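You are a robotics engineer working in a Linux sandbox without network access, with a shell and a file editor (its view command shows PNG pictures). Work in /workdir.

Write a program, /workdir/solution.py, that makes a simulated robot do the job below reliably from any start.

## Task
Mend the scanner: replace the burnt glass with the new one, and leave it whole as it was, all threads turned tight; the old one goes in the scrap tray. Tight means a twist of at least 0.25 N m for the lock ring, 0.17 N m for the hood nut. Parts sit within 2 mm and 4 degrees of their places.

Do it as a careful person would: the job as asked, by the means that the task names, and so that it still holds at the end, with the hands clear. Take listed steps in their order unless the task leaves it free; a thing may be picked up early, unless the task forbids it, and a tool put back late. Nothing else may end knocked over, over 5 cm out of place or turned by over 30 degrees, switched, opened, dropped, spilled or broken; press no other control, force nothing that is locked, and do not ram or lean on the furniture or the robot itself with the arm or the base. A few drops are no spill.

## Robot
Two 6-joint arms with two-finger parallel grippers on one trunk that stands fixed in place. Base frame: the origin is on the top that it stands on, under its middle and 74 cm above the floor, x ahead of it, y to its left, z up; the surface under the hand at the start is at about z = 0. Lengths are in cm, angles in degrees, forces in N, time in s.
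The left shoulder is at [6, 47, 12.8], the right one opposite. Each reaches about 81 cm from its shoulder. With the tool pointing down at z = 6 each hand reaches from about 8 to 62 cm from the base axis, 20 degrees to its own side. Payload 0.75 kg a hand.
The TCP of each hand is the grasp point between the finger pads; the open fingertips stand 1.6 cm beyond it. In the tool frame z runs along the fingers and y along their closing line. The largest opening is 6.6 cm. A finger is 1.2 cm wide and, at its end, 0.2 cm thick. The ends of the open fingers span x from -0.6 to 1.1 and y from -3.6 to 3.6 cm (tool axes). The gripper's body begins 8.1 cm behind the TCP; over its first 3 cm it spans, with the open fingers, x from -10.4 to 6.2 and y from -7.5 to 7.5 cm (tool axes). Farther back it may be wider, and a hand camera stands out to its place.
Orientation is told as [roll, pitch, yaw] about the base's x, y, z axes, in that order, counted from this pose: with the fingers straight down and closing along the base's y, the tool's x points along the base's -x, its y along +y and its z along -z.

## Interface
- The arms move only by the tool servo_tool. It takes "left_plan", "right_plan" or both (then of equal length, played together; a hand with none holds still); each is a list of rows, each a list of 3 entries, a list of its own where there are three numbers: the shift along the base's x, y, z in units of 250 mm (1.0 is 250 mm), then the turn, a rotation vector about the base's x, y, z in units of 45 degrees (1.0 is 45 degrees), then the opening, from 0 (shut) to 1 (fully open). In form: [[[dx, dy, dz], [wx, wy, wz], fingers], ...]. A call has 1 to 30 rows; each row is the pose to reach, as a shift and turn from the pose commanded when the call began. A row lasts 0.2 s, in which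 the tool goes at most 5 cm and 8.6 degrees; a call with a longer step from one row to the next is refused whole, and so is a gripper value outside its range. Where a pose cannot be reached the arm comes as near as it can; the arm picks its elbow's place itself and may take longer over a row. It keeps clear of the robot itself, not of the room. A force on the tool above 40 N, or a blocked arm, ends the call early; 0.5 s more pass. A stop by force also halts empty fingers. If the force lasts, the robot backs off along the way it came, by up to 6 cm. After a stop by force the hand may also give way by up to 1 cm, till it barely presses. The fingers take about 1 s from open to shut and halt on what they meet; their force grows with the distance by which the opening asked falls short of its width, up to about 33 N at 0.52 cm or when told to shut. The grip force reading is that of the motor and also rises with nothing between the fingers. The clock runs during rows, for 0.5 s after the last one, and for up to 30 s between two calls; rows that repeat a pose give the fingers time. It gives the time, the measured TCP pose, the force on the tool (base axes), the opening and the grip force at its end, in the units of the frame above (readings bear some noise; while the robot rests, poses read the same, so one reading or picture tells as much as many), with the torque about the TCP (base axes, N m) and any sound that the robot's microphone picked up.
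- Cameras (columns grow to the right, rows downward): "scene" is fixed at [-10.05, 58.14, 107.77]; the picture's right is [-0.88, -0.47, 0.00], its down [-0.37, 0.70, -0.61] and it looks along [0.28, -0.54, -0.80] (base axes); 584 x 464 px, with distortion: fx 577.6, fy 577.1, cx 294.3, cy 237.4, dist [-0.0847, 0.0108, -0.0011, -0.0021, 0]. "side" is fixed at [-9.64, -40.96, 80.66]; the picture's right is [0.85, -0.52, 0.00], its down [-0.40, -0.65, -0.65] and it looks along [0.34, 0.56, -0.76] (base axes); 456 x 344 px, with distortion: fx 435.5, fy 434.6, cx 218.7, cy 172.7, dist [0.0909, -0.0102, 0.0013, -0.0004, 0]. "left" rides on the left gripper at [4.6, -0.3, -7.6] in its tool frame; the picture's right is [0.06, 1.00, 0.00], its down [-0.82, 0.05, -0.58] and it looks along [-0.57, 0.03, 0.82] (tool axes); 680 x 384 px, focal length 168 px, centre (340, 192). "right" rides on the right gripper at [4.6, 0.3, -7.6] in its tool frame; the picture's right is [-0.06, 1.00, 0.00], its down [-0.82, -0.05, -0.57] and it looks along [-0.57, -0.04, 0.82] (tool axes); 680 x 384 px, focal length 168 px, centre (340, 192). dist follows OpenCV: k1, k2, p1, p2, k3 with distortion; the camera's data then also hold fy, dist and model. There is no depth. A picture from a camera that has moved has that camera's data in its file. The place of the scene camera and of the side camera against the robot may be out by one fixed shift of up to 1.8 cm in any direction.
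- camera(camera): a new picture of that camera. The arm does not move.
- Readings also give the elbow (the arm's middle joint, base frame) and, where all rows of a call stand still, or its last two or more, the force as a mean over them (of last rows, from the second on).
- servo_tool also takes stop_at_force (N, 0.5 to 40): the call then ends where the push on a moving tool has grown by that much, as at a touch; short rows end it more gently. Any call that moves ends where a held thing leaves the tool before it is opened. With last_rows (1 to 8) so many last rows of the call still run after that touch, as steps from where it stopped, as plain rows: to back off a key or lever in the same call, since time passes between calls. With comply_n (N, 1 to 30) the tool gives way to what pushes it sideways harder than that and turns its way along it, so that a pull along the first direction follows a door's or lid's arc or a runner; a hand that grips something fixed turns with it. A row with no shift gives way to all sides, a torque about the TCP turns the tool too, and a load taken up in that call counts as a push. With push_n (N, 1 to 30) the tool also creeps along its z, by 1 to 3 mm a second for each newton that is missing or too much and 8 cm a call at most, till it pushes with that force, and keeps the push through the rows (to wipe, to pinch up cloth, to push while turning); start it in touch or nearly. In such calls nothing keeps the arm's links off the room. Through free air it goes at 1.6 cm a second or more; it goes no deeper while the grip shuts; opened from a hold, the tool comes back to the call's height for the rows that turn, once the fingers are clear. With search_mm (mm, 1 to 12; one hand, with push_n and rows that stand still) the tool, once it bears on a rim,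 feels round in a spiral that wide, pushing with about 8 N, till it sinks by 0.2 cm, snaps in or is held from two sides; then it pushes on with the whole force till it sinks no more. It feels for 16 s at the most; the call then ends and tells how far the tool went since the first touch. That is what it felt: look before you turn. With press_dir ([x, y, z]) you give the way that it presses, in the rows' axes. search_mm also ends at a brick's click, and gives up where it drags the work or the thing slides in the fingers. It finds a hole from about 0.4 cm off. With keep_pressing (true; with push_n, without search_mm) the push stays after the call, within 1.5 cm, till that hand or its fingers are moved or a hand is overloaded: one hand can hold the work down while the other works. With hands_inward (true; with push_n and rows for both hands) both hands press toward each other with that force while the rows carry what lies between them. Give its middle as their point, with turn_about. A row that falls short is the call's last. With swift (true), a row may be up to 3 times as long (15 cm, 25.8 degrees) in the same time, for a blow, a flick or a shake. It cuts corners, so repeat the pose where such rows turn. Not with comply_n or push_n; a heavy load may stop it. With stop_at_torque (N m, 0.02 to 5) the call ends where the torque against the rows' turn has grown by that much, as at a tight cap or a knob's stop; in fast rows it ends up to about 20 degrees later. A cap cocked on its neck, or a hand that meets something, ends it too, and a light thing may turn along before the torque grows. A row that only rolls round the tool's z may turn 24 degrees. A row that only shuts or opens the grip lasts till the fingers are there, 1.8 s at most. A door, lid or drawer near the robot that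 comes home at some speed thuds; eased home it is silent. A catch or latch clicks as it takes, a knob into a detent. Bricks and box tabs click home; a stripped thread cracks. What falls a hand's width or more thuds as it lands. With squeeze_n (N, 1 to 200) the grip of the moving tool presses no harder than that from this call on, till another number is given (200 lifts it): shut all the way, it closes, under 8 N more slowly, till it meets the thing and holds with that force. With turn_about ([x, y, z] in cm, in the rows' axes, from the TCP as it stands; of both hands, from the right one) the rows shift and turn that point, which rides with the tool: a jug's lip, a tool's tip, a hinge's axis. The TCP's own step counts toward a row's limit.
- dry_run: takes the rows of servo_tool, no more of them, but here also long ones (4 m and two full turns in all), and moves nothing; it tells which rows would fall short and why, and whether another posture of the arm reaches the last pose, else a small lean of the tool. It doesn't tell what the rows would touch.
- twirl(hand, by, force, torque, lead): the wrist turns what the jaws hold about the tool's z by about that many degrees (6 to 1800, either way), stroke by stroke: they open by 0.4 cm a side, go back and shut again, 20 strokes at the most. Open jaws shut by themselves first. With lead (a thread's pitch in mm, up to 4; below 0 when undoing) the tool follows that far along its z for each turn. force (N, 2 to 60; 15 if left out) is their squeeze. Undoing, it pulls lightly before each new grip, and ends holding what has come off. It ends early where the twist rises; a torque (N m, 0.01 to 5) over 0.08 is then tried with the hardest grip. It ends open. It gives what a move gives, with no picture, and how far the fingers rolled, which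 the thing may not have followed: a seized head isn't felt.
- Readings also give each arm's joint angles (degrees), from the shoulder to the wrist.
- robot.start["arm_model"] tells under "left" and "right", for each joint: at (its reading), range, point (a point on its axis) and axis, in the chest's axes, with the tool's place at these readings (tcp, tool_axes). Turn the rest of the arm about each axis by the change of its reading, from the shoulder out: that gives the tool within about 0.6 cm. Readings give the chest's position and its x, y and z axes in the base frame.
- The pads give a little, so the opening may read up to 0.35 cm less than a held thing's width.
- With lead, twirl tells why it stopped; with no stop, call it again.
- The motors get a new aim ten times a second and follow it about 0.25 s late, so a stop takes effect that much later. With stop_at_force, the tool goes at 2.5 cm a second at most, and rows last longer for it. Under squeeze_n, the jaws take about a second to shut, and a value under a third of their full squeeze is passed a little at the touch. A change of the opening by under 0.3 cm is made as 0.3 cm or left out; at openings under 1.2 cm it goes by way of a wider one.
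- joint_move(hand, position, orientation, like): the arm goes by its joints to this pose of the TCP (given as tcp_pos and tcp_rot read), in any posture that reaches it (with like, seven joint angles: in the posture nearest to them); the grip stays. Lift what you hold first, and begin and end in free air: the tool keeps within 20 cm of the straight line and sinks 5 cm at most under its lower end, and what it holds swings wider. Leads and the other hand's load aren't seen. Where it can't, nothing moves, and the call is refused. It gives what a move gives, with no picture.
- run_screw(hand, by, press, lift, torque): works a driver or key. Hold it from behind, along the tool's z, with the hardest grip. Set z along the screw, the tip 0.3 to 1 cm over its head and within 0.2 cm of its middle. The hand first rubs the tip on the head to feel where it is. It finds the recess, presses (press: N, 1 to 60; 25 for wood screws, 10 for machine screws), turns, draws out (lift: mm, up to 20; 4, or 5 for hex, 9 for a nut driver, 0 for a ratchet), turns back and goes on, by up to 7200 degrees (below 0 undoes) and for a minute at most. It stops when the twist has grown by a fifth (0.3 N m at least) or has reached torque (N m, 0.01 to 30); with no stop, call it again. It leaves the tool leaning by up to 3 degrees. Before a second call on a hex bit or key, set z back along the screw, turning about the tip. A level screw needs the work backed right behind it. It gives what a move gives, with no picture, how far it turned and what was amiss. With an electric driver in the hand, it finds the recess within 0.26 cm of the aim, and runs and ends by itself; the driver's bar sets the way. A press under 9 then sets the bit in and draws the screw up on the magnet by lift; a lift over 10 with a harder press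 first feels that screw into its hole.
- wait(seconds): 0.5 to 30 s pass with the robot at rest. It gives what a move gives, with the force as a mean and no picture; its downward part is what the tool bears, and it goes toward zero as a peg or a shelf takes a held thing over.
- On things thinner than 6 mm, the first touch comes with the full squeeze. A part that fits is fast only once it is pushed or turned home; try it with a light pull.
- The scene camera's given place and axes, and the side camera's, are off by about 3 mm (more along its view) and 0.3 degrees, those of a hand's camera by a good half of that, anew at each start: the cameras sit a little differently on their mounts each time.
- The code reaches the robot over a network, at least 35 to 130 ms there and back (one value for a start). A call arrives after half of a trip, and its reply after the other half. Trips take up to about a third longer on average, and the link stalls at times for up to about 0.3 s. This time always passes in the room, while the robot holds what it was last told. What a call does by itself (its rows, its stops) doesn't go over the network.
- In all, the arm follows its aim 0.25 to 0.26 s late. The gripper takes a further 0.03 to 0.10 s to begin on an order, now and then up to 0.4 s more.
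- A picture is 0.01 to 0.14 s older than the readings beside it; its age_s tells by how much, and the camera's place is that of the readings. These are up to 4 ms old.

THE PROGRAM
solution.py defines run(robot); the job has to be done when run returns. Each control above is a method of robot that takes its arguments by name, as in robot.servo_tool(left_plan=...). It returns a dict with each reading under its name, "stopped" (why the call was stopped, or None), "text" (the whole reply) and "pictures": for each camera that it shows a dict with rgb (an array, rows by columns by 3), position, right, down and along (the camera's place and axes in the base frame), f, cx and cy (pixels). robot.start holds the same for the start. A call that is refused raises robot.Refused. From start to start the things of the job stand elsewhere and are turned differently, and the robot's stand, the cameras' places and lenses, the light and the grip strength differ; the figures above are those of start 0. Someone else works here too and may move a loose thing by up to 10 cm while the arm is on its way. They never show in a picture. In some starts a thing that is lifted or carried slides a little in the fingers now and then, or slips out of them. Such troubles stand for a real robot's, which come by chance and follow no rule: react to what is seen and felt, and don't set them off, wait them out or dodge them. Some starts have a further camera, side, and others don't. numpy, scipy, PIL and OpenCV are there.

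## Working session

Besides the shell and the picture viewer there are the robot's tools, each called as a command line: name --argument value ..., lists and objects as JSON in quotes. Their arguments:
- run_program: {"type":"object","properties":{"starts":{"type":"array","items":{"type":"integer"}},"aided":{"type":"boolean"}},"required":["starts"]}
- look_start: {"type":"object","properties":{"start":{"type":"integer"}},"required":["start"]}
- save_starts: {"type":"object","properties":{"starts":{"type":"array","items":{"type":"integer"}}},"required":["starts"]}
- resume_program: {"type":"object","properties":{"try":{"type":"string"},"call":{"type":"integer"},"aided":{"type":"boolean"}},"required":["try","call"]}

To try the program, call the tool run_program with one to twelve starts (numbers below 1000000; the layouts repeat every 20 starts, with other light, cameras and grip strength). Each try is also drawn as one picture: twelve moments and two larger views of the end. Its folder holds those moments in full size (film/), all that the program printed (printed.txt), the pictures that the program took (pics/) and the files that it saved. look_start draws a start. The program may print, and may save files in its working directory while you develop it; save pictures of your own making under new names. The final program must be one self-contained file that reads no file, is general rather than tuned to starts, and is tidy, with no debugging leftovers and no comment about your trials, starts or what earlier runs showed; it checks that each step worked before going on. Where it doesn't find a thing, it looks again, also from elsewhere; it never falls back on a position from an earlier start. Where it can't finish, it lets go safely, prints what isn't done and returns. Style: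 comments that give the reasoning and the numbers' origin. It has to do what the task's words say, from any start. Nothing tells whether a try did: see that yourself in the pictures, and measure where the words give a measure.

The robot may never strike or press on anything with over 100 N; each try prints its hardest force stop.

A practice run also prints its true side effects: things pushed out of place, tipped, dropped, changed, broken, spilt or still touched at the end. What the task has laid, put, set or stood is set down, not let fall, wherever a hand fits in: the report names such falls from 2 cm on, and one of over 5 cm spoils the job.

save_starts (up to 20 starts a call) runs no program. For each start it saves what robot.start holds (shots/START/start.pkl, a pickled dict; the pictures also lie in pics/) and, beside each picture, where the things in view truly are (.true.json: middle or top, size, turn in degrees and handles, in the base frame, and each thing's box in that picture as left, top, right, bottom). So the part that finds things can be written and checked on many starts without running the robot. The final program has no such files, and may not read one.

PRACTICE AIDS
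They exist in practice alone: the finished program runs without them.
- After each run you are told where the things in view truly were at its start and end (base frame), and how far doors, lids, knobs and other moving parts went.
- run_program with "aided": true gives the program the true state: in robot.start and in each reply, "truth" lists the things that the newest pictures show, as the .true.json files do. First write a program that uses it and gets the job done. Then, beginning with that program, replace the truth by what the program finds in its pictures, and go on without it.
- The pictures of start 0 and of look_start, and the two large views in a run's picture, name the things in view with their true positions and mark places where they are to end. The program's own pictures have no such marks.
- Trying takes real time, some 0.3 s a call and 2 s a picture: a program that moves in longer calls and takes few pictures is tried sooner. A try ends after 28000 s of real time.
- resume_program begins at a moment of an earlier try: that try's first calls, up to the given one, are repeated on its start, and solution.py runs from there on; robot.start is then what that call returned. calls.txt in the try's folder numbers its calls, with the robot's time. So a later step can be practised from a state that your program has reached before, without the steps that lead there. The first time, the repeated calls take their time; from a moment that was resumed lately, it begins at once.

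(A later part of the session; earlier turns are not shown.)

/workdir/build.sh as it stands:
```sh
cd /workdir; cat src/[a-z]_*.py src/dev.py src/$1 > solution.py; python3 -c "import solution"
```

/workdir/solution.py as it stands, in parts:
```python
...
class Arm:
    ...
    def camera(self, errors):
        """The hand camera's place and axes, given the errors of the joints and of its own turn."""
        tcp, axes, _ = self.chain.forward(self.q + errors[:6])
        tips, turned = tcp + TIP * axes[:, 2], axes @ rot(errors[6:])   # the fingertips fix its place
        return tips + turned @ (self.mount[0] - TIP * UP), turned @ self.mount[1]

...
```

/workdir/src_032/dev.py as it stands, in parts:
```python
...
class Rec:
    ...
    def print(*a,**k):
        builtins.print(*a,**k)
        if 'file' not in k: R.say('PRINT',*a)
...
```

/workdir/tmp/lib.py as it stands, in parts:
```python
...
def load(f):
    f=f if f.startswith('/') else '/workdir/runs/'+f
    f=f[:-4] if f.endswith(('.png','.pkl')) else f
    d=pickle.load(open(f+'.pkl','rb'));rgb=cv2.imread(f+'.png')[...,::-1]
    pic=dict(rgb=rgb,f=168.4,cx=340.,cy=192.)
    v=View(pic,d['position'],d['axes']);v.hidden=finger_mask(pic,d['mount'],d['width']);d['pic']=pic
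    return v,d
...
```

run_program --starts '[112,113,114,115,116,117,118,119,120,121,122,123]' --aided false

```text
start 112: the program ran to its end; ended at 1088 s after 691 calls; force stops 0; side effects: none; picture: runs/033_start112/film.png
truly, at the start (base frame, cm): new glass middle [23.7, 34.9, 0.8], turned -151.0 degrees; seal ring middle [14.5, 10.0, 8.8], turned -90.0 degrees; air hood middle [14.5, 10.0, 9.4], turned -90.0 degrees; lock ring middle [14.5, 10.0, 8.3], turned -90.0 degrees; hood nut middle [14.5, 17.0, 8.0], turned -90.0 degrees; hood nut middle [14.5, 3.0, 8.0], turned -90.0 degrees; burnt glass middle [14.5, 10.0, 8.0], turned -90.0 degrees; scrap tray top [31.3, -21.8, 0.4], turned -77.0 degrees; leaflet middle [43.6, 24.8, 13.3], turned -91.0 degrees; scrap tray middle [31.3, -21.8, 1.3], turned -77.0 degrees
truly, at the end (base frame, cm): new glass middle [14.5, 10.0, 8.0], turned -167.0 degrees; seal ring middle [14.5, 10.0, 8.8], turned 15.0 degrees; air hood middle [14.5, 10.1, 9.4], turned -90.0 degrees; lock ring middle [14.5, 10.0, 8.3], turned -9.0 degrees; hood nut middle [14.5, 17.0, 8.0], turned -46.0 degrees; hood nut middle [14.5, 3.0, 8.0], turned -21.0 degrees; burnt glass middle [31.2, -22.0, 1.2], turned -179.0 degrees; scrap tray top [31.4, -21.8, 0.4], turned -77.0 degrees; leaflet middle [43.6, 24.8, 13.3], turned -91.0 degrees; scrap tray middle [31.4, -21.8, 1.3], turned -77.0 degrees
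Setback: the new glass stands elsewhere than expected
Setback: the hood nut is not where it was
The scanner is mended.

start 113: the program ran to its end; ended at 1035 s after 612 calls; force stops 0; side effects: none; picture: runs/033_start113/film.png
truly, at the start (base frame, cm): new glass middle [31.8, 33.8, 0.8], turned 56.0 degrees; seal ring middle [24.5, 5.0, 8.8], turned -90.0 degrees; air hood middle [24.5, 5.0, 9.4], turned -90.0 degrees; lock ring middle [24.5, 5.0, 8.3], turned -90.0 degrees; hood nut middle [24.5, 12.0, 8.0], turned -90.0 degrees; hood nut middle [24.5, -2.0, 8.0], turned -90.0 degrees; burnt glass middle [24.5, 5.0, 8.0], turned -90.0 degrees; scrap tray top [43.0, -14.1, 0.4], turned -122.0 degrees; leaflet middle [46.8, 18.8, 13.3], turned -89.0 degrees
truly, at the end (base frame, cm): new glass middle [24.6, 5.0, 8.0], turned 161.0 degrees; seal ring middle [24.5, 5.0, 8.8], turned -74.0 degrees; air hood middle [24.5, 5.0, 9.4], turned -90.0 degrees; lock ring middle [24.5, 5.0, 8.3], turned -16.0 degrees; hood nut middle [24.5, 12.0, 8.0], turned -42.0 degrees; hood nut middle [24.5, -2.0, 8.0], turned -19.0 degrees; burnt glass middle [42.7, -14.1, 1.2], turned -90.0 degrees; scrap tray top [43.0, -14.1, 0.4], turned -122.0 degrees; leaflet middle [46.8, 18.8, 13.3], turned -89.0 degrees; scrap tray middle [43.0, -14.1, 1.3], turned -122.0 degrees
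The scanner is mended.

start 114: the program ran to its end; ended at 1059 s after 579 calls; force stops 0; side effects: none; picture: runs/033_start114/film.png
truly, at the start (base frame, cm): new glass middle [27.0, 27.0, 0.8], turned -175.0 degrees; seal ring middle [34.5, 0.0, 8.8], turned -90.0 degrees; air hood middle [34.5, 0.0, 9.4], turned -90.0 degrees; lock ring middle [34.5, 0.0, 8.3], turned -90.0 degrees; hood nut middle [34.5, 7.0, 8.0], turned -90.0 degrees; hood nut middle [34.5, -7.0, 8.0], turned -90.0 degrees; burnt glass middle [34.5, 0.0, 8.0], turned -90.0 degrees; scrap tray top [47.3, -32.2, 0.4], turned -80.0 degrees; leaflet middle [60.5, 7.3, 13.3], turned -96.0 degrees; scrap tray middle [47.3, -32.2, 1.3], turned -80.0 degrees
truly, at the end (base frame, cm): new glass middle [34.5, 0.0, 8.0], turned -176.0 degrees; seal ring middle [34.5, 0.0, 8.8], turned 179.0 degrees; air hood middle [34.5, 0.1, 9.4], turned -90.0 degrees; lock ring middle [34.5, 0.0, 8.3], turned 6.0 degrees; hood nut middle [34.5, 7.0, 8.0], turned -51.0 degrees; hood nut middle [34.5, -7.0, 8.0], turned -102.0 degrees; burnt glass middle [47.4, -32.4, 1.2], turned -119.0 degrees; scrap tray top [47.4, -32.2, 0.4], turned -80.0 degrees; scrap tray middle [47.4, -32.2, 1.3], turned -80.0 degrees
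Setback: stopped in row 13 (right hand): the held thing left the tool; the commanded pose is now the measured one
The scanner is mended.

start 115: the program ran to its end; ended at 1074 s after 618 calls; force stops 0; side effects: none; picture: runs/033_start115/film.png
truly, at the start (base frame, cm): new glass middle [13.9, 1.8, 0.8], turned -151.0 degrees; seal ring middle [24.5, 0.0, 8.8], turned -90.0 degrees; air hood middle [24.5, 0.0, 9.4], turned -90.0 degrees; lock ring middle [24.5, 0.0, 8.3], turned -90.0 degrees; hood nut middle [24.5, 7.0, 8.0], turned -90.0 degrees; hood nut middle [24.5, -7.0, 8.0], turned -90.0 degrees; burnt glass middle [24.5, 0.0, 8.0], turned -90.0 degrees; scrap tray top [27.9, -19.0, 0.4], turned -93.0 degrees; scrap tray middle [27.9, -19.0, 1.3], turned -93.0 degrees; leaflet middle [55.1, 4.2, 13.3], turned -91.0 degrees
truly, at the end (base frame, cm): new glass middle [24.5, 0.0, 8.0], turned 162.0 degrees; seal ring middle [24.6, 0.0, 8.8], turned 30.0 degrees; air hood middle [24.5, 0.0, 9.4], turned -90.0 degrees; lock ring middle [24.5, 0.0, 8.3], turned 14.0 degrees; hood nut middle [24.5, 7.0, 8.0], turned -108.0 degrees; hood nut middle [24.5, -7.0, 8.0], turned 94.0 degrees; burnt glass middle [28.0, -19.1, 1.2], turned -88.0 degrees; scrap tray top [27.9, -19.0, 0.4], turned -93.0 degrees; scrap tray middle [27.9, -19.0, 1.3], turned -93.0 degrees
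Setback: the hood nut is not where it was
The scanner is mended.

start 116: the program ran to its end; ended at 1035 s after 595 calls; force stops 0; side effects: none; picture: runs/033_start116/film.png
truly, at the start (base frame, cm): new glass middle [4.0, 12.8, 0.8], turned -156.0 degrees; seal ring middle [19.5, 10.0, 8.8], turned -90.0 degrees; air hood middle [19.5, 10.0, 9.4], turned -90.0 degrees; lock ring middle [19.5, 10.0, 8.3], turned -90.0 degrees; hood nut middle [19.5, 17.0, 8.0], turned -90.0 degrees; hood nut middle [19.5, 3.0, 8.0], turned -90.0 degrees; burnt glass middle [19.5, 10.0, 8.0], turned -90.0 degrees; scrap tray top [17.1, -11.9, 0.4], turned -58.0 degrees; leaflet middle [43.7, 20.5, 13.3], turned -73.0 degrees
truly, at the end (base frame, cm): new glass middle [19.5, 10.1, 8.0], turned 84.0 degrees; air hood middle [19.6, 10.1, 9.4], turned -90.0 degrees; lock ring middle [19.5, 10.0, 8.3], turned -57.0 degrees; hood nut middle [19.5, 17.0, 8.0], turned -35.0 degrees; hood nut middle [19.5, 3.0, 8.0], turned 64.0 degrees; burnt glass middle [17.2, -11.8, 1.2], turned -105.0 degrees; scrap tray top [17.1, -11.9, 0.4], turned -58.0 degrees; leaflet middle [43.7, 20.5, 13.3], turned -73.0 degrees
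The scanner is mended.

start 117: the program ran to its end; ended at 1000 s after 578 calls; force stops 0; side effects: none; picture: runs/033_start117/film.png
truly, at the start (base frame, cm): new glass middle [11.1, 15.4, 0.8], turned -43.0 degrees; seal ring middle [24.5, 10.0, 8.8], turned -90.0 degrees; air hood middle [24.5, 10.0, 9.4], turned -90.0 degrees; lock ring middle [24.5, 10.0, 8.3], turned -90.0 degrees; hood nut middle [24.5, 17.0, 8.0], turned -90.0 degrees; hood nut middle [24.5, 3.0, 8.0], turned -90.0 degrees; burnt glass middle [24.5, 10.0, 8.0], turned -90.0 degrees; scrap tray top [19.9, -22.5, 0.4], turned -70.0 degrees; leaflet middle [52.5, 17.5, 13.3], turned -84.0 degrees; scrap tray middle [19.9, -22.5, 1.3], turned -70.0 degrees
truly, at the end (base frame, cm): new glass middle [24.4, 10.0, 8.0], turned -13.0 degrees; seal ring middle [24.4, 10.0, 8.8], turned -180.0 degrees; air hood middle [24.5, 10.0, 9.4], turned -90.0 degrees; lock ring middle [24.5, 10.0, 8.3], turned -70.0 degrees; hood nut middle [24.5, 17.0, 8.0], turned -52.0 degrees; hood nut middle [24.5, 3.0, 8.0], turned 123.0 degrees; burnt glass middle [19.9, -22.5, 1.2], turned -150.0 degrees; scrap tray top [19.9, -22.5, 0.4], turned -70.0 degrees; leaflet middle [52.5, 17.5, 13.3], turned -84.0 degrees; scrap tray middle [19.9, -22.5, 1.3], turned -70.0 degrees
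The scanner is mended.

start 118: the program ran to its end; ended at 1077 s after 609 calls; force stops 0; side effects: none; picture: runs/033_start118/film.png
truly, at the start (base frame, cm): new glass middle [21.2, 30.0, 0.8], turned 28.0 degrees; seal ring middle [29.5, 0.0, 8.8], turned -90.0 degrees; air hood middle [29.5, 0.0, 9.4], turned -90.0 degrees; lock ring middle [29.5, 0.0, 8.3], turned -90.0 degrees; hood nut middle [29.5, 7.0, 8.0], turned -90.0 degrees; hood nut middle [29.5, -7.0, 8.0], turned -90.0 degrees; burnt glass middle [29.5, 0.0, 8.0], turned -90.0 degrees; scrap tray top [28.7, -33.8, 0.4], turned -117.0 degrees; leaflet middle [47.1, 4.0, 13.3], turned -81.0 degrees; scrap tray middle [28.7, -33.8, 1.3], turned -117.0 degrees
truly, at the end (base frame, cm): new glass middle [29.6, 0.0, 8.0], turned 28.0 degrees; air hood middle [29.5, 0.1, 9.4], turned -90.0 degrees; lock ring middle [29.5, 0.0, 8.3], turned -132.0 degrees; hood nut middle [29.5, 7.0, 8.0], turned 135.0 degrees; hood nut middle [29.5, -7.0, 8.0], turned -11.0 degrees; burnt glass middle [28.5, -33.8, 1.2], turned -105.0 degrees; scrap tray top [28.7, -33.8, 0.4], turned -117.0 degrees; scrap tray middle [28.7, -33.8, 1.3], turned -117.0 degrees
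The scanner is mended.

start 119: the program ran to its end; ended at 977 s after 611 calls; force stops 0; side effects: none; picture: runs/033_start119/film.png
truly, at the start (base frame, cm): new glass middle [9.5, 19.6, 0.8], turned 42.0 degrees; seal ring middle [14.5, 5.0, 8.8], turned -90.0 degrees; air hood middle [14.5, 5.0, 9.4], turned -90.0 degrees; lock ring middle [14.5, 5.0, 8.3], turned -90.0 degrees; hood nut middle [14.5, 12.0, 8.0], turned -90.0 degrees; hood nut middle [14.5, -2.0, 8.0], turned -90.0 degrees; burnt glass middle [14.5, 5.0, 8.0], turned -90.0 degrees; scrap tray top [14.1, -21.4, 0.4], turned -95.0 degrees; leaflet middle [39.4, 7.0, 13.3], turned -91.0 degrees; scrap tray middle [14.1, -21.4, 1.3], turned -95.0 degrees
truly, at the end (base frame, cm): new glass middle [14.5, 5.0, 8.0], turned 26.0 degrees; seal ring middle [14.5, 5.1, 8.8], turned -91.0 degrees; air hood middle [14.6, 5.0, 9.4], turned -90.0 degrees; lock ring middle [14.5, 5.0, 8.3], turned -55.0 degrees; hood nut middle [14.5, 12.0, 8.0], turned 165.0 degrees; hood nut middle [14.5, -2.0, 8.0], turned -45.0 degrees; burnt glass middle [13.9, -21.5, 1.2], turned -59.0 degrees; scrap tray top [14.2, -21.3, 0.4], turned -95.0 degrees; scrap tray middle [14.2, -21.3, 1.3], turned -95.0 degrees; leaflet middle [39.4, 7.0, 13.3], turned -91.0 degrees
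The scanner is mended.

start 120: the program ran to its end; ended at 1009 s after 603 calls; force stops 0; side effects: none; picture: runs/033_start120/film.png
truly, at the start (base frame, cm): new glass middle [37.8, 1.2, 0.8], turned -105.0 degrees; seal ring middle [24.5, 5.0, 8.8], turned -90.0 degrees; air hood middle [24.5, 5.0, 9.4], turned -90.0 degrees; lock ring middle [24.5, 5.0, 8.3], turned -90.0 degrees; hood nut middle [24.5, 12.0, 8.0], turned -90.0 degrees; hood nut middle [24.5, -2.0, 8.0], turned -90.0 degrees; burnt glass middle [24.5, 5.0, 8.0], turned -90.0 degrees; scrap tray top [23.7, -16.5, 0.4], turned -131.0 degrees; scrap tray middle [23.7, -16.5, 1.3], turned -131.0 degrees; leaflet middle [54.2, -3.1, 13.3], turned -93.0 degrees
truly, at the end (base frame, cm): new glass middle [24.6, 5.0, 8.0], turned -90.0 degrees; seal ring middle [24.6, 5.0, 8.8], turned -91.0 degrees; air hood middle [24.4, 5.1, 9.4], turned -90.0 degrees; lock ring middle [24.5, 5.0, 8.3], turned 176.0 degrees; hood nut middle [24.5, 12.0, 8.6], turned 52.0 degrees; hood nut middle [24.5, -2.0, 8.0], turned 134.0 degrees; burnt glass middle [23.7, -16.8, 1.2], turned -75.0 degrees; scrap tray top [23.7, -16.5, 0.4], turned -131.0 degrees; scrap tray middle [23.7, -16.5, 1.3], turned -131.0 degrees; leaflet middle [54.2, -3.1, 13.3], turned -93.0 degrees
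Setback: the hood nut is not where it was
Setback: the hood nut does not come to rest
Setback: stopped in row 17 (left hand): the held thing left the tool; the commanded pose is now the measured one
Setback: row 1 steps farther than a row can; nothing moved
Setback: row 1 steps farther than a row can; nothing moved
Setback: row 1 steps farther than a row can; nothing moved
Setback: row 1 steps farther than a row can; nothing moved
Setback: row 1 steps farther than a row can; nothing moved
Setback: row 1 steps farther than a row can; nothing moved
Setback: row 1 steps farther than a row can; nothing moved
Setback: row 1 steps farther than a row can; nothing moved
Setback: row 1 steps farther than a row can; nothing moved
Setback: row 1 steps farther than a row can; nothing moved
Setback: row 1 steps farther than a row can; nothing moved
Setback: row 1 steps farther than a row can; nothing moved
Setback: row 1 steps farther than a row can; nothing moved
Setback: row 1 steps farther than a row can; nothing moved
Setback: row 1 steps farther than a row can; nothing moved
Setback: row 1 steps farther than a row can; nothing moved
Setback: row 1 steps farther than a row can; nothing moved
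Setback: row 1 steps farther than a row can; nothing moved
Setback: row 1 steps farther than a row can; nothing moved
Setback: row 1 steps farther than a row can; nothing moved
Setback: row 1 steps farther than a row can; nothing moved
Setback: row 1 steps farther than a row can; nothing moved
Setback: row 1 steps farther than a row can; nothing moved
Setback: row 1 steps farther than a row can; nothing moved
Setback: row 1 steps farther than a row can; nothing moved
Setback: row 1 steps farther than a row can; nothing moved
Not done: put on the hood nut; see that the burnt glass is still in the tray; take the hands away

start 121: the program ran to its end; ended at 1069 s after 673 calls; force stops 0; side effects: none; picture: runs/033_start121/film.png
truly, at the start (base frame, cm): new glass middle [18.7, 15.1, 0.8], turned -151.0 degrees; seal ring middle [19.5, -5.0, 8.8], turned -90.0 degrees; air hood middle [19.5, -5.0, 9.4], turned -90.0 degrees; lock ring middle [19.5, -5.0, 8.3], turned -90.0 degrees; hood nut middle [19.5, 2.0, 8.0], turned -90.0 degrees; hood nut middle [19.5, -12.0, 8.0], turned -90.0 degrees; burnt glass middle [19.5, -5.0, 8.0], turned -90.0 degrees; scrap tray top [37.2, -36.4, 0.4], turned -76.0 degrees; leaflet middle [43.5, 3.4, 13.3], turned -103.0 degrees; scrap tray middle [37.2, -36.4, 1.3], turned -76.0 degrees
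truly, at the end (base frame, cm): new glass middle [19.5, -5.0, 8.0], turned -138.0 degrees; seal ring middle [19.5, -5.0, 8.8], turned 0.0 degrees; air hood middle [19.5, -5.1, 9.4], turned -90.0 degrees; lock ring middle [19.5, -5.0, 8.3], turned 135.0 degrees; hood nut middle [19.5, 2.0, 8.0], turned -27.0 degrees; hood nut middle [19.5, -12.0, 8.0], turned 11.0 degrees; burnt glass middle [37.5, -36.6, 1.2], turned -119.0 degrees; scrap tray top [37.3, -36.4, 0.4], turned -76.0 degrees; scrap tray middle [37.3, -36.4, 1.3], turned -76.0 degrees
Setback: the hood nut stands elsewhere than expected
Setback: the hood nut is not where it was
The scanner is mended.

start 122: the program ran to its end; ended at 1060 s after 624 calls; force stops 0; side effects: none; picture: runs/033_start122/film.png
truly, at the start (base frame, cm): new glass middle [17.2, 23.1, 0.8], turned 24.0 degrees; air hood middle [14.5, 5.0, 9.4], turned -90.0 degrees; lock ring middle [14.5, 5.0, 8.3], turned -90.0 degrees; hood nut middle [14.5, 12.0, 8.0], turned -90.0 degrees; hood nut middle [14.5, -2.0, 8.0], turned -90.0 degrees; burnt glass middle [14.5, 5.0, 8.0], turned -90.0 degrees; scrap tray top [13.8, -20.8, 0.4], turned -100.0 degrees; leaflet middle [37.5, 8.1, 13.3], turned -108.0 degrees; scrap tray middle [13.8, -20.8, 1.3], turned -100.0 degrees
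truly, at the end (base frame, cm): new glass middle [14.5, 5.0, 8.0], turned 98.0 degrees; air hood middle [14.5, 5.0, 9.4], turned -89.0 degrees; lock ring middle [14.5, 5.0, 8.3], turned 22.0 degrees; hood nut middle [14.5, 12.0, 8.0], turned -172.0 degrees; hood nut middle [14.5, -2.0, 8.0], turned 93.0 degrees; burnt glass middle [13.7, -20.8, 1.2], turned -59.0 degrees; scrap tray top [13.8, -20.8, 0.4], turned -100.0 degrees; leaflet middle [37.5, 8.1, 13.3], turned -108.0 degrees; scrap tray middle [13.8, -20.8, 1.3], turned -100.0 degrees
The scanner is mended.

start 123: the program ran to its end; ended at 1023 s after 604 calls; force stops 0; side effects: none; picture: runs/033_start123/film.png
truly, at the start (base frame, cm): new glass middle [18.3, 28.1, 0.8], turned 143.0 degrees; seal ring middle [24.5, 10.0, 8.8], turned -90.0 degrees; air hood middle [24.5, 10.0, 9.4], turned -90.0 degrees; lock ring middle [24.5, 10.0, 8.3], turned -90.0 degrees; hood nut middle [24.5, 17.0, 8.0], turned -90.0 degrees; hood nut middle [24.5, 3.0, 8.0], turned -90.0 degrees; burnt glass middle [24.5, 10.0, 8.0], turned -90.0 degrees; scrap tray top [24.1, -22.2, 0.4], turned -67.0 degrees; leaflet middle [50.9, 16.4, 13.3], turned -96.0 degrees; scrap tray middle [24.1, -22.2, 1.3], turned -67.0 degrees
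truly, at the end (base frame, cm): new glass middle [24.5, 10.0, 8.0], turned 157.0 degrees; seal ring middle [24.6, 10.1, 8.8], turned -121.0 degrees; air hood middle [24.5, 10.1, 9.4], turned -90.0 degrees; lock ring middle [24.5, 10.0, 8.3], turned -36.0 degrees; hood nut middle [24.5, 17.0, 8.0], turned -48.0 degrees; hood nut middle [24.5, 3.0, 8.0], turned 159.0 degrees; burnt glass middle [24.0, -22.1, 1.2], turned -75.0 degrees; scrap tray top [24.1, -22.2, 0.4], turned -67.0 degrees; scrap tray middle [24.1, -22.2, 1.3], turned -67.0 degrees; leaflet middle [50.9, 16.4, 13.3], turned -96.0 degrees
Setback: the burnt glass is not where it was
The scanner is mended.
```

```bash
cd /workdir; ls runs/033_start120 runs/033_start120/film; ls runs/033_start120/pics | tail -30; tail -90 runs/033_start120/calls.txt | cut -c1-260
```

```text
runs/033_start120:
calls.txt
film
film.png
pics
printed.txt
solution.py

runs/033_start120/film:
00_0s.png
01_26s.png
02_71s.png
03_109s.png
04_155s.png
05_217s.png
06_340s.png
07_483s.png
08_597s.png
09_698s.png
10_867s.png
11_1009s.png
561_left.json
561_left.png
568_left.json
568_left.png
579_left.json
579_left.png
582_left.json
582_left.png
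587_left.json
587_left.png
592_left.json
592_left.png
595_left.json
595_left.png
601_left.json
601_left.png
608_left.json
608_left.png
617_left.json
617_left.png
619_left.json
619_left.png
621_left.json
621_left.png
623_left.json
623_left.png
625_left.json
625_left.png
628_left.json
628_left.png
486 858.3 s servo_tool
487 858.4 s camera
488 862.0 s servo_tool
489 862.1 s camera
490 867.1 s servo_tool
491 867.2 s camera
492 868.6 s servo_tool
493 868.7 s camera
494 870.5 s servo_tool
495 871.5 s servo_tool
496 872.5 s servo_tool
497 873.6 s servo_tool
498 874.5 s servo_tool
499 875.5 s servo_tool
500 877.0 s servo_tool
501 878.8 s servo_tool
502 878.9 s camera
503 882.8 s servo_tool
504 889.3 s servo_tool
505 890.7 s servo_tool
506 890.8 s camera
507 895.5 s servo_tool
508 896.6 s servo_tool
509 897.6 s servo_tool
510 899.2 s wait
511 901.0 s servo_tool
512 903.2 s servo_tool
513 903.3 s camera
514 905.3 s servo_tool
515 906.3 s servo_tool
516 907.3 s servo_tool
517 908.3 s servo_tool
518 909.3 s servo_tool
519 910.3 s servo_tool
520 911.2 s servo_tool
521 912.6 s servo_tool
522 914.2 s servo_tool
523 914.3 s camera
524 921.1 s servo_tool
525 925.3 s servo_tool
526 925.4 s camera
527 927.6 s servo_tool
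528 929.0 s servo_tool
529 930.2 s servo_tool
530 931.4 s servo_tool
531 931.5 s camera
532 932.9 s servo_tool
533 933.9 s servo_tool
534 935.2 s servo_tool
535 937.0 s servo_tool
536 937.1 s camera
537 939.2 s servo_tool
538 942.9 s servo_tool
539 943.0 s camera
540 945.0 s servo_tool
541 946.0 s servo_tool
542 947.0 s servo_tool
543 947.9 s servo_tool
544 948.9 s servo_tool
545 949.0 s camera
546 950.0 s servo_tool
547 951.0 s servo_tool
548 952.0 s servo_tool
549 953.0 s servo_tool
550 954.0 s servo_tool
551 955.0 s servo_tool
552 955.1 s camera
553 959.4 s servo_tool
554 961.0 s wait
555 962.4 s servo_tool
556 964.6 s servo_tool
557 971.2 s servo_tool
558 972.2 s servo_tool
559 972.3 s camera
560 976.8 s servo_tool
561 976.9 s camera
562 981.5 s servo_tool
563 981.6 s camera
564 986.2 s servo_tool
565 986.3 s camera
566 991.1 s servo_tool
567 991.2 s camera
568 992.9 s servo_tool
569 994.1 s servo_tool
570 994.2 s camera
571 995.6 s servo_tool
572 996.6 s servo_tool
573 997.6 s servo_tool
574 998.6 s servo_tool
575 1003.6 s servo_tool
```

View /workdir/runs/033_start120/film.png

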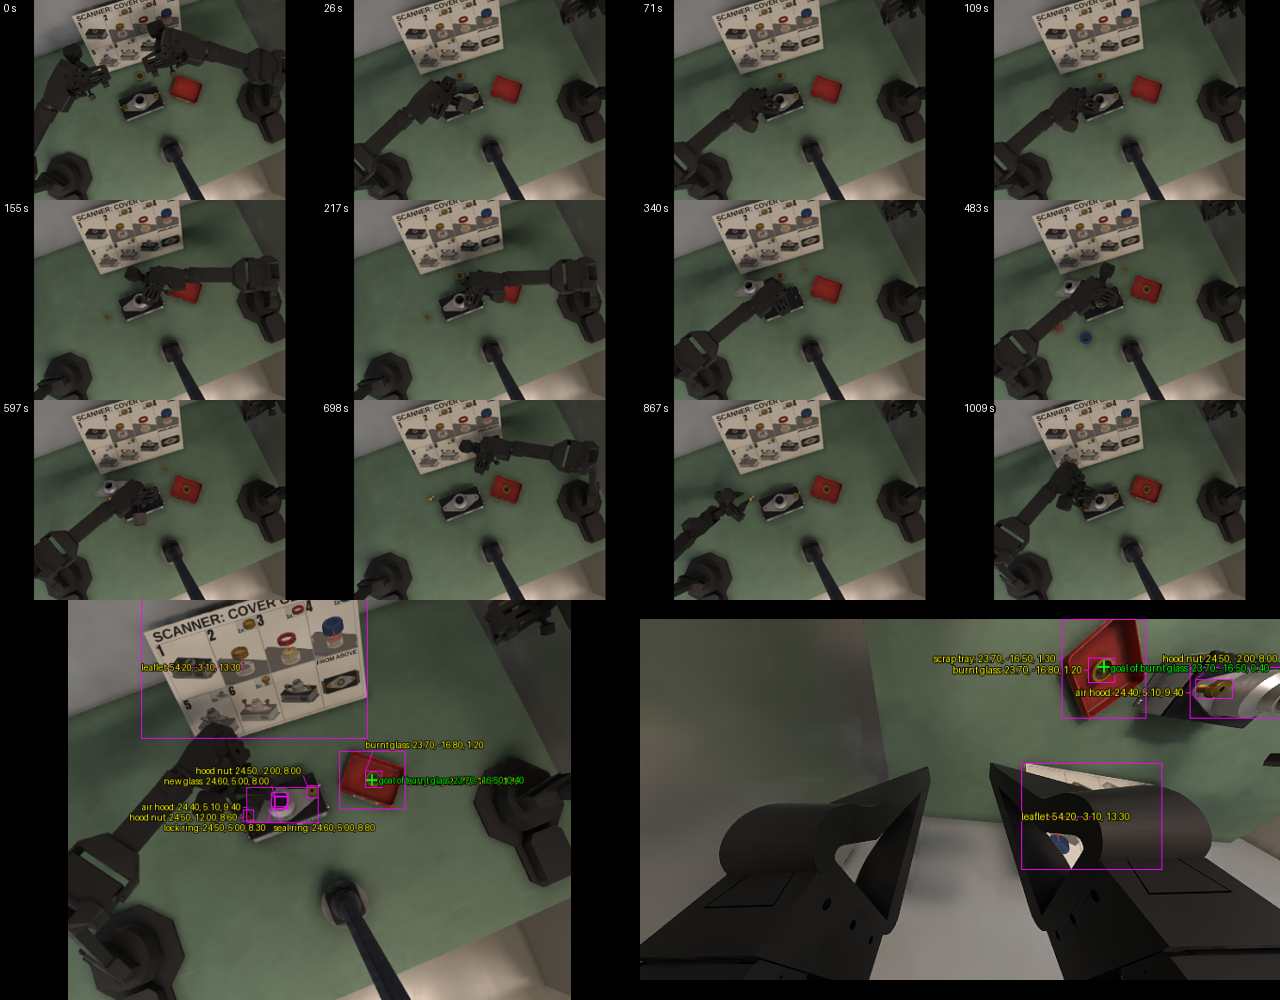

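```bash
cd /workdir; cp solution.py tmp/final_033.py; cat > src/e11.py <<'E'
def exp(R):
    print({k:v for k,v in R.start.items() if k.startswith('left') or k in('t','stopped','text')})
    r=R.camera(camera='left');cv2.imwrite('l.png',r['pictures']['left']['rgb'][...,::-1])
    r=R.camera(camera='scene');cv2.imwrite('s.png',r['pictures']['scene']['rgb'][...,::-1]);print(r['truth'])
E
./build.sh e11.py; python3 - <<'E'
import cv2,numpy as np,glob,json
fs=sorted(glob.glob('/workdir/runs/033_start120/pics/*_left.png'))[-21:]
ims=[]
for f in fs:
    im=cv2.imread(f);j=json.load(open(f[:-3]+'json'));print(f[-12:],np.round(j['position'],1),np.round(j['along'],2));im=cv2.convertScaleAbs(im[:,140:540],alpha=1.5);cv2.putText(im,f[-12:-9],(5,20),0,.7,(0,255,255),2);ims.append(im)
ims+= [0*ims[0]]*(-len(ims)%5)
cv2.imwrite('/workdir/tmp/m.png',np.vstack([np.hstack(ims[i:i+5]) for i in range(0,len(ims),5)]))
E
```

```text
539_left.png [43.5 18.5 14.9] [-0.6  -0.02 -0.8 ]
541_left.png [38.1 27.5 15.8] [-0.29 -0.5  -0.82]
543_left.png [27.4 27.2 15.8] [ 0.29 -0.47 -0.83]
546_left.png [28.6 26.4  8.8] [ 0.44 -0.9  -0.05]
548_left.png [29.1 26.   6.2] [ 0.4  -0.91 -0.02]
557_left.png [29.1 25.9  5.8] [ 0.39 -0.92 -0.02]
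561_left.png [31.3 21.8  9.6] [ 0.45 -0.49 -0.74]
568_left.png [39.1 20.5 17.4] [ 0.04 -0.25 -0.97]
579_left.png [39.  20.5 14.4] [-0.06 -0.03 -1.  ]
582_left.png [38.7 25.4 16.3] [ 0.18 -0.31 -0.93]
587_left.png [35.7 22.2 13. ] [ 0.41 -0.38 -0.83]
592_left.png [35.5 22.2 13.4] [ 0.4  -0.37 -0.84]
595_left.png [20.6 16.1 19.9] [ 0.5  -0.37 -0.78]
601_left.png [21.5 15.8 19.3] [ 0.39 -0.38 -0.84]
608_left.png [21.6 15.7 18.5] [ 0.38 -0.38 -0.84]
617_left.png [19.9 24.6 24.2] [ 0.53 -0.48 -0.7 ]
619_left.png [32.8 21.9 20.2] [-0.5  -0.64 -0.58]
621_left.png [17.9 19.6 23.6] [ 0.58 -0.42 -0.7 ]
623_left.png [15.2  9.4 22.4] [ 0.57  0.14 -0.81]
625_left.png [21.1 16.8 20.5] [ 0.49 -0.5  -0.72]
628_left.png [21.4 15.7 20.4] [ 0.4  -0.37 -0.84]
```

resume_program --try "033_start120" --call 575 --aided true

```text
start 120: the program ran to its end; ended at 1004 s after 2 calls; force stops 0; side effects: none; picture: runs/034_start120/film.png
truly, at the start (base frame, cm): new glass middle [37.8, 1.2, 0.8], turned -105.0 degrees; seal ring middle [24.5, 5.0, 8.8], turned -90.0 degrees; air hood middle [24.5, 5.0, 9.4], turned -90.0 degrees; lock ring middle [24.5, 5.0, 8.3], turned -90.0 degrees; hood nut middle [24.5, 12.0, 8.0], turned -90.0 degrees; hood nut middle [24.5, -2.0, 8.0], turned -90.0 degrees; burnt glass middle [24.5, 5.0, 8.0], turned -90.0 degrees; scrap tray top [23.7, -16.5, 0.4], turned -131.0 degrees; scrap tray middle [23.7, -16.5, 1.3], turned -131.0 degrees; leaflet middle [54.2, -3.1, 13.3], turned -93.0 degrees
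truly, at the end (base frame, cm): new glass middle [24.6, 5.0, 8.0], turned -90.0 degrees; seal ring middle [24.6, 5.0, 8.8], turned -91.0 degrees; air hood middle [24.4, 5.1, 9.4], turned -90.0 degrees; lock ring middle [24.5, 5.0, 8.3], turned 176.0 degrees; hood nut middle [24.5, 12.0, 8.6], turned 50.0 degrees; hood nut middle [24.5, -2.0, 8.0], turned 134.0 degrees; burnt glass middle [23.7, -16.8, 1.2], turned -75.0 degrees; scrap tray top [23.7, -16.5, 0.4], turned -131.0 degrees; scrap tray middle [23.7, -16.5, 1.3], turned -131.0 degrees; leaflet middle [54.2, -3.1, 13.3], turned -93.0 degrees
{'stopped': None, 'text': "t: 1003.6\nleft_tcp_pos: [24.95, 12.85, 11.28]\nleft_tcp_rot: [17.5, -26.9, 131.9]\nleft_wrist_force: [-2.3, 3.4, 0.1]\nleft_wrist_torque: [0.01, -0.01, 0.07]\nleft_gripper_width: 3.81\nleft_gripper_force: 0.1\nleft_joint angles: [51.4, 25.3, 0.0, 82.4, 19.1, 97.8, -174.3]\nleft_elbow: [17.29, 32.79, 37.41]\nright_tcp_pos: [33.57, -42.35, 31.89]\nright_tcp_rot: [-0.4, -2.0, 9.9]\nright_wrist_force: [-0.1, 0.4, -0.9]\nright_wrist_torque: [0.0, 0.02, 0.02]\nright_gripper_width: 3.84\nright_gripper_force: 0.0\nright_joint angles: [9.8, -14.0, 0.0, 87.5, -0.4, 104.5, -0.2]\nright_elbow: [4.5, -47.29, 43.42]\nleft joints allow a turn about the tool's z of: [0.0, -350.0]\nchest position: [-0.01, -0.01, 12.8]\nchest axes: [[1.0, 0.0, 0.0], [0.0, 1.0, 0.0], [0.0, 0.0, 1.0]]", 't': 1003.6, 'left_tcp_pos': [24.95, 12.85, 11.28], 'left_tcp_rot': [17.5, -26.9, 131.9], 'left_wrist_force': [-2.3, 3.4, 0.1], 'left_wrist_torque': [0.01, -0.01, 0.07], 'left_gripper_width': 3.81, 'left_gripper_force': 0.1, 'left_joint angles': [51.4, 25.3, 0.0, 82.4, 19.1, 97.8, -174.3], 'left_elbow': [17.29, 32.79, 37.41], "left joints allow a turn about the tool's z of": [0.0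, -350.0]}
[{'name': 'new glass', 'centre': [24.6, 5.0, 8.0], 'size': [3.6, 3.6, 1.5], 'yaw': -90.0, 'tilt': 0, 'foot_top_z': [7.3, 8.8]}, {'name': 'seal ring', 'centre': [24.6, 5.0, 8.8], 'size': [4.2, 4.2, 1.0], 'yaw': -91.0, 'tilt': 0, 'foot_top_z': [8.3, 9.3]}, {'name': 'air hood', 'centre': [24.4, 5.1, 9.4], 'size': [16.4, 6.5, 6.4], 'yaw': -90.0, 'tilt': 0, 'foot_top_z': [6.2, 12.6]}, {'name': 'lock ring', 'centre': [24.5, 5.0, 8.3], 'size': [5.4, 5.4, 2.5], 'yaw': 176.0, 'tilt': 0, 'foot_top_z': [7.1, 9.6]}, {'name': 'hood nut', 'centre': [24.5, 12.0, 8.6], 'size': [2.4, 2.4, 2.8], 'yaw': 50.0, 'tilt': 0, 'foot_top_z': [7.2, 10.0]}, {'name': 'hood nut', 'centre': [24.5, -2.0, 8.0], 'size': [2.4, 2.4, 2.8], 'yaw': 134.0, 'tilt': 0, 'foot_top_z': [6.6, 9.4]}, {'name': 'burnt glass', 'centre': [23.7, -16.8, 1.2], 'size': [3.6, 3.6, 1.5], 'yaw': -75.0, 'tilt': 0, 'foot_top_z': [0.4, 1.9]}, {'name': 'scrap tray', 'top': [23.7, -16.5, 0.4], 'size': [12.4, 9.4], 'yaw': -131.0}, {'name': 'scrap tray', 'centre': [23.7, -16.5, 1.3], 'size': [13.0, 10.0, 2.6], 'yaw': -131.0, 'tilt': 0, 'foot_top_z': [0.0, 2.6]}, {'name': 'leaflet', 'centre': [54.2, -3.1, 13.3], 'size': [42.0, 19.3, 26.5], 'yaw': -93.0, 'tilt': 0, 'foot_top_z': [0.0, 26.5]}]
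```

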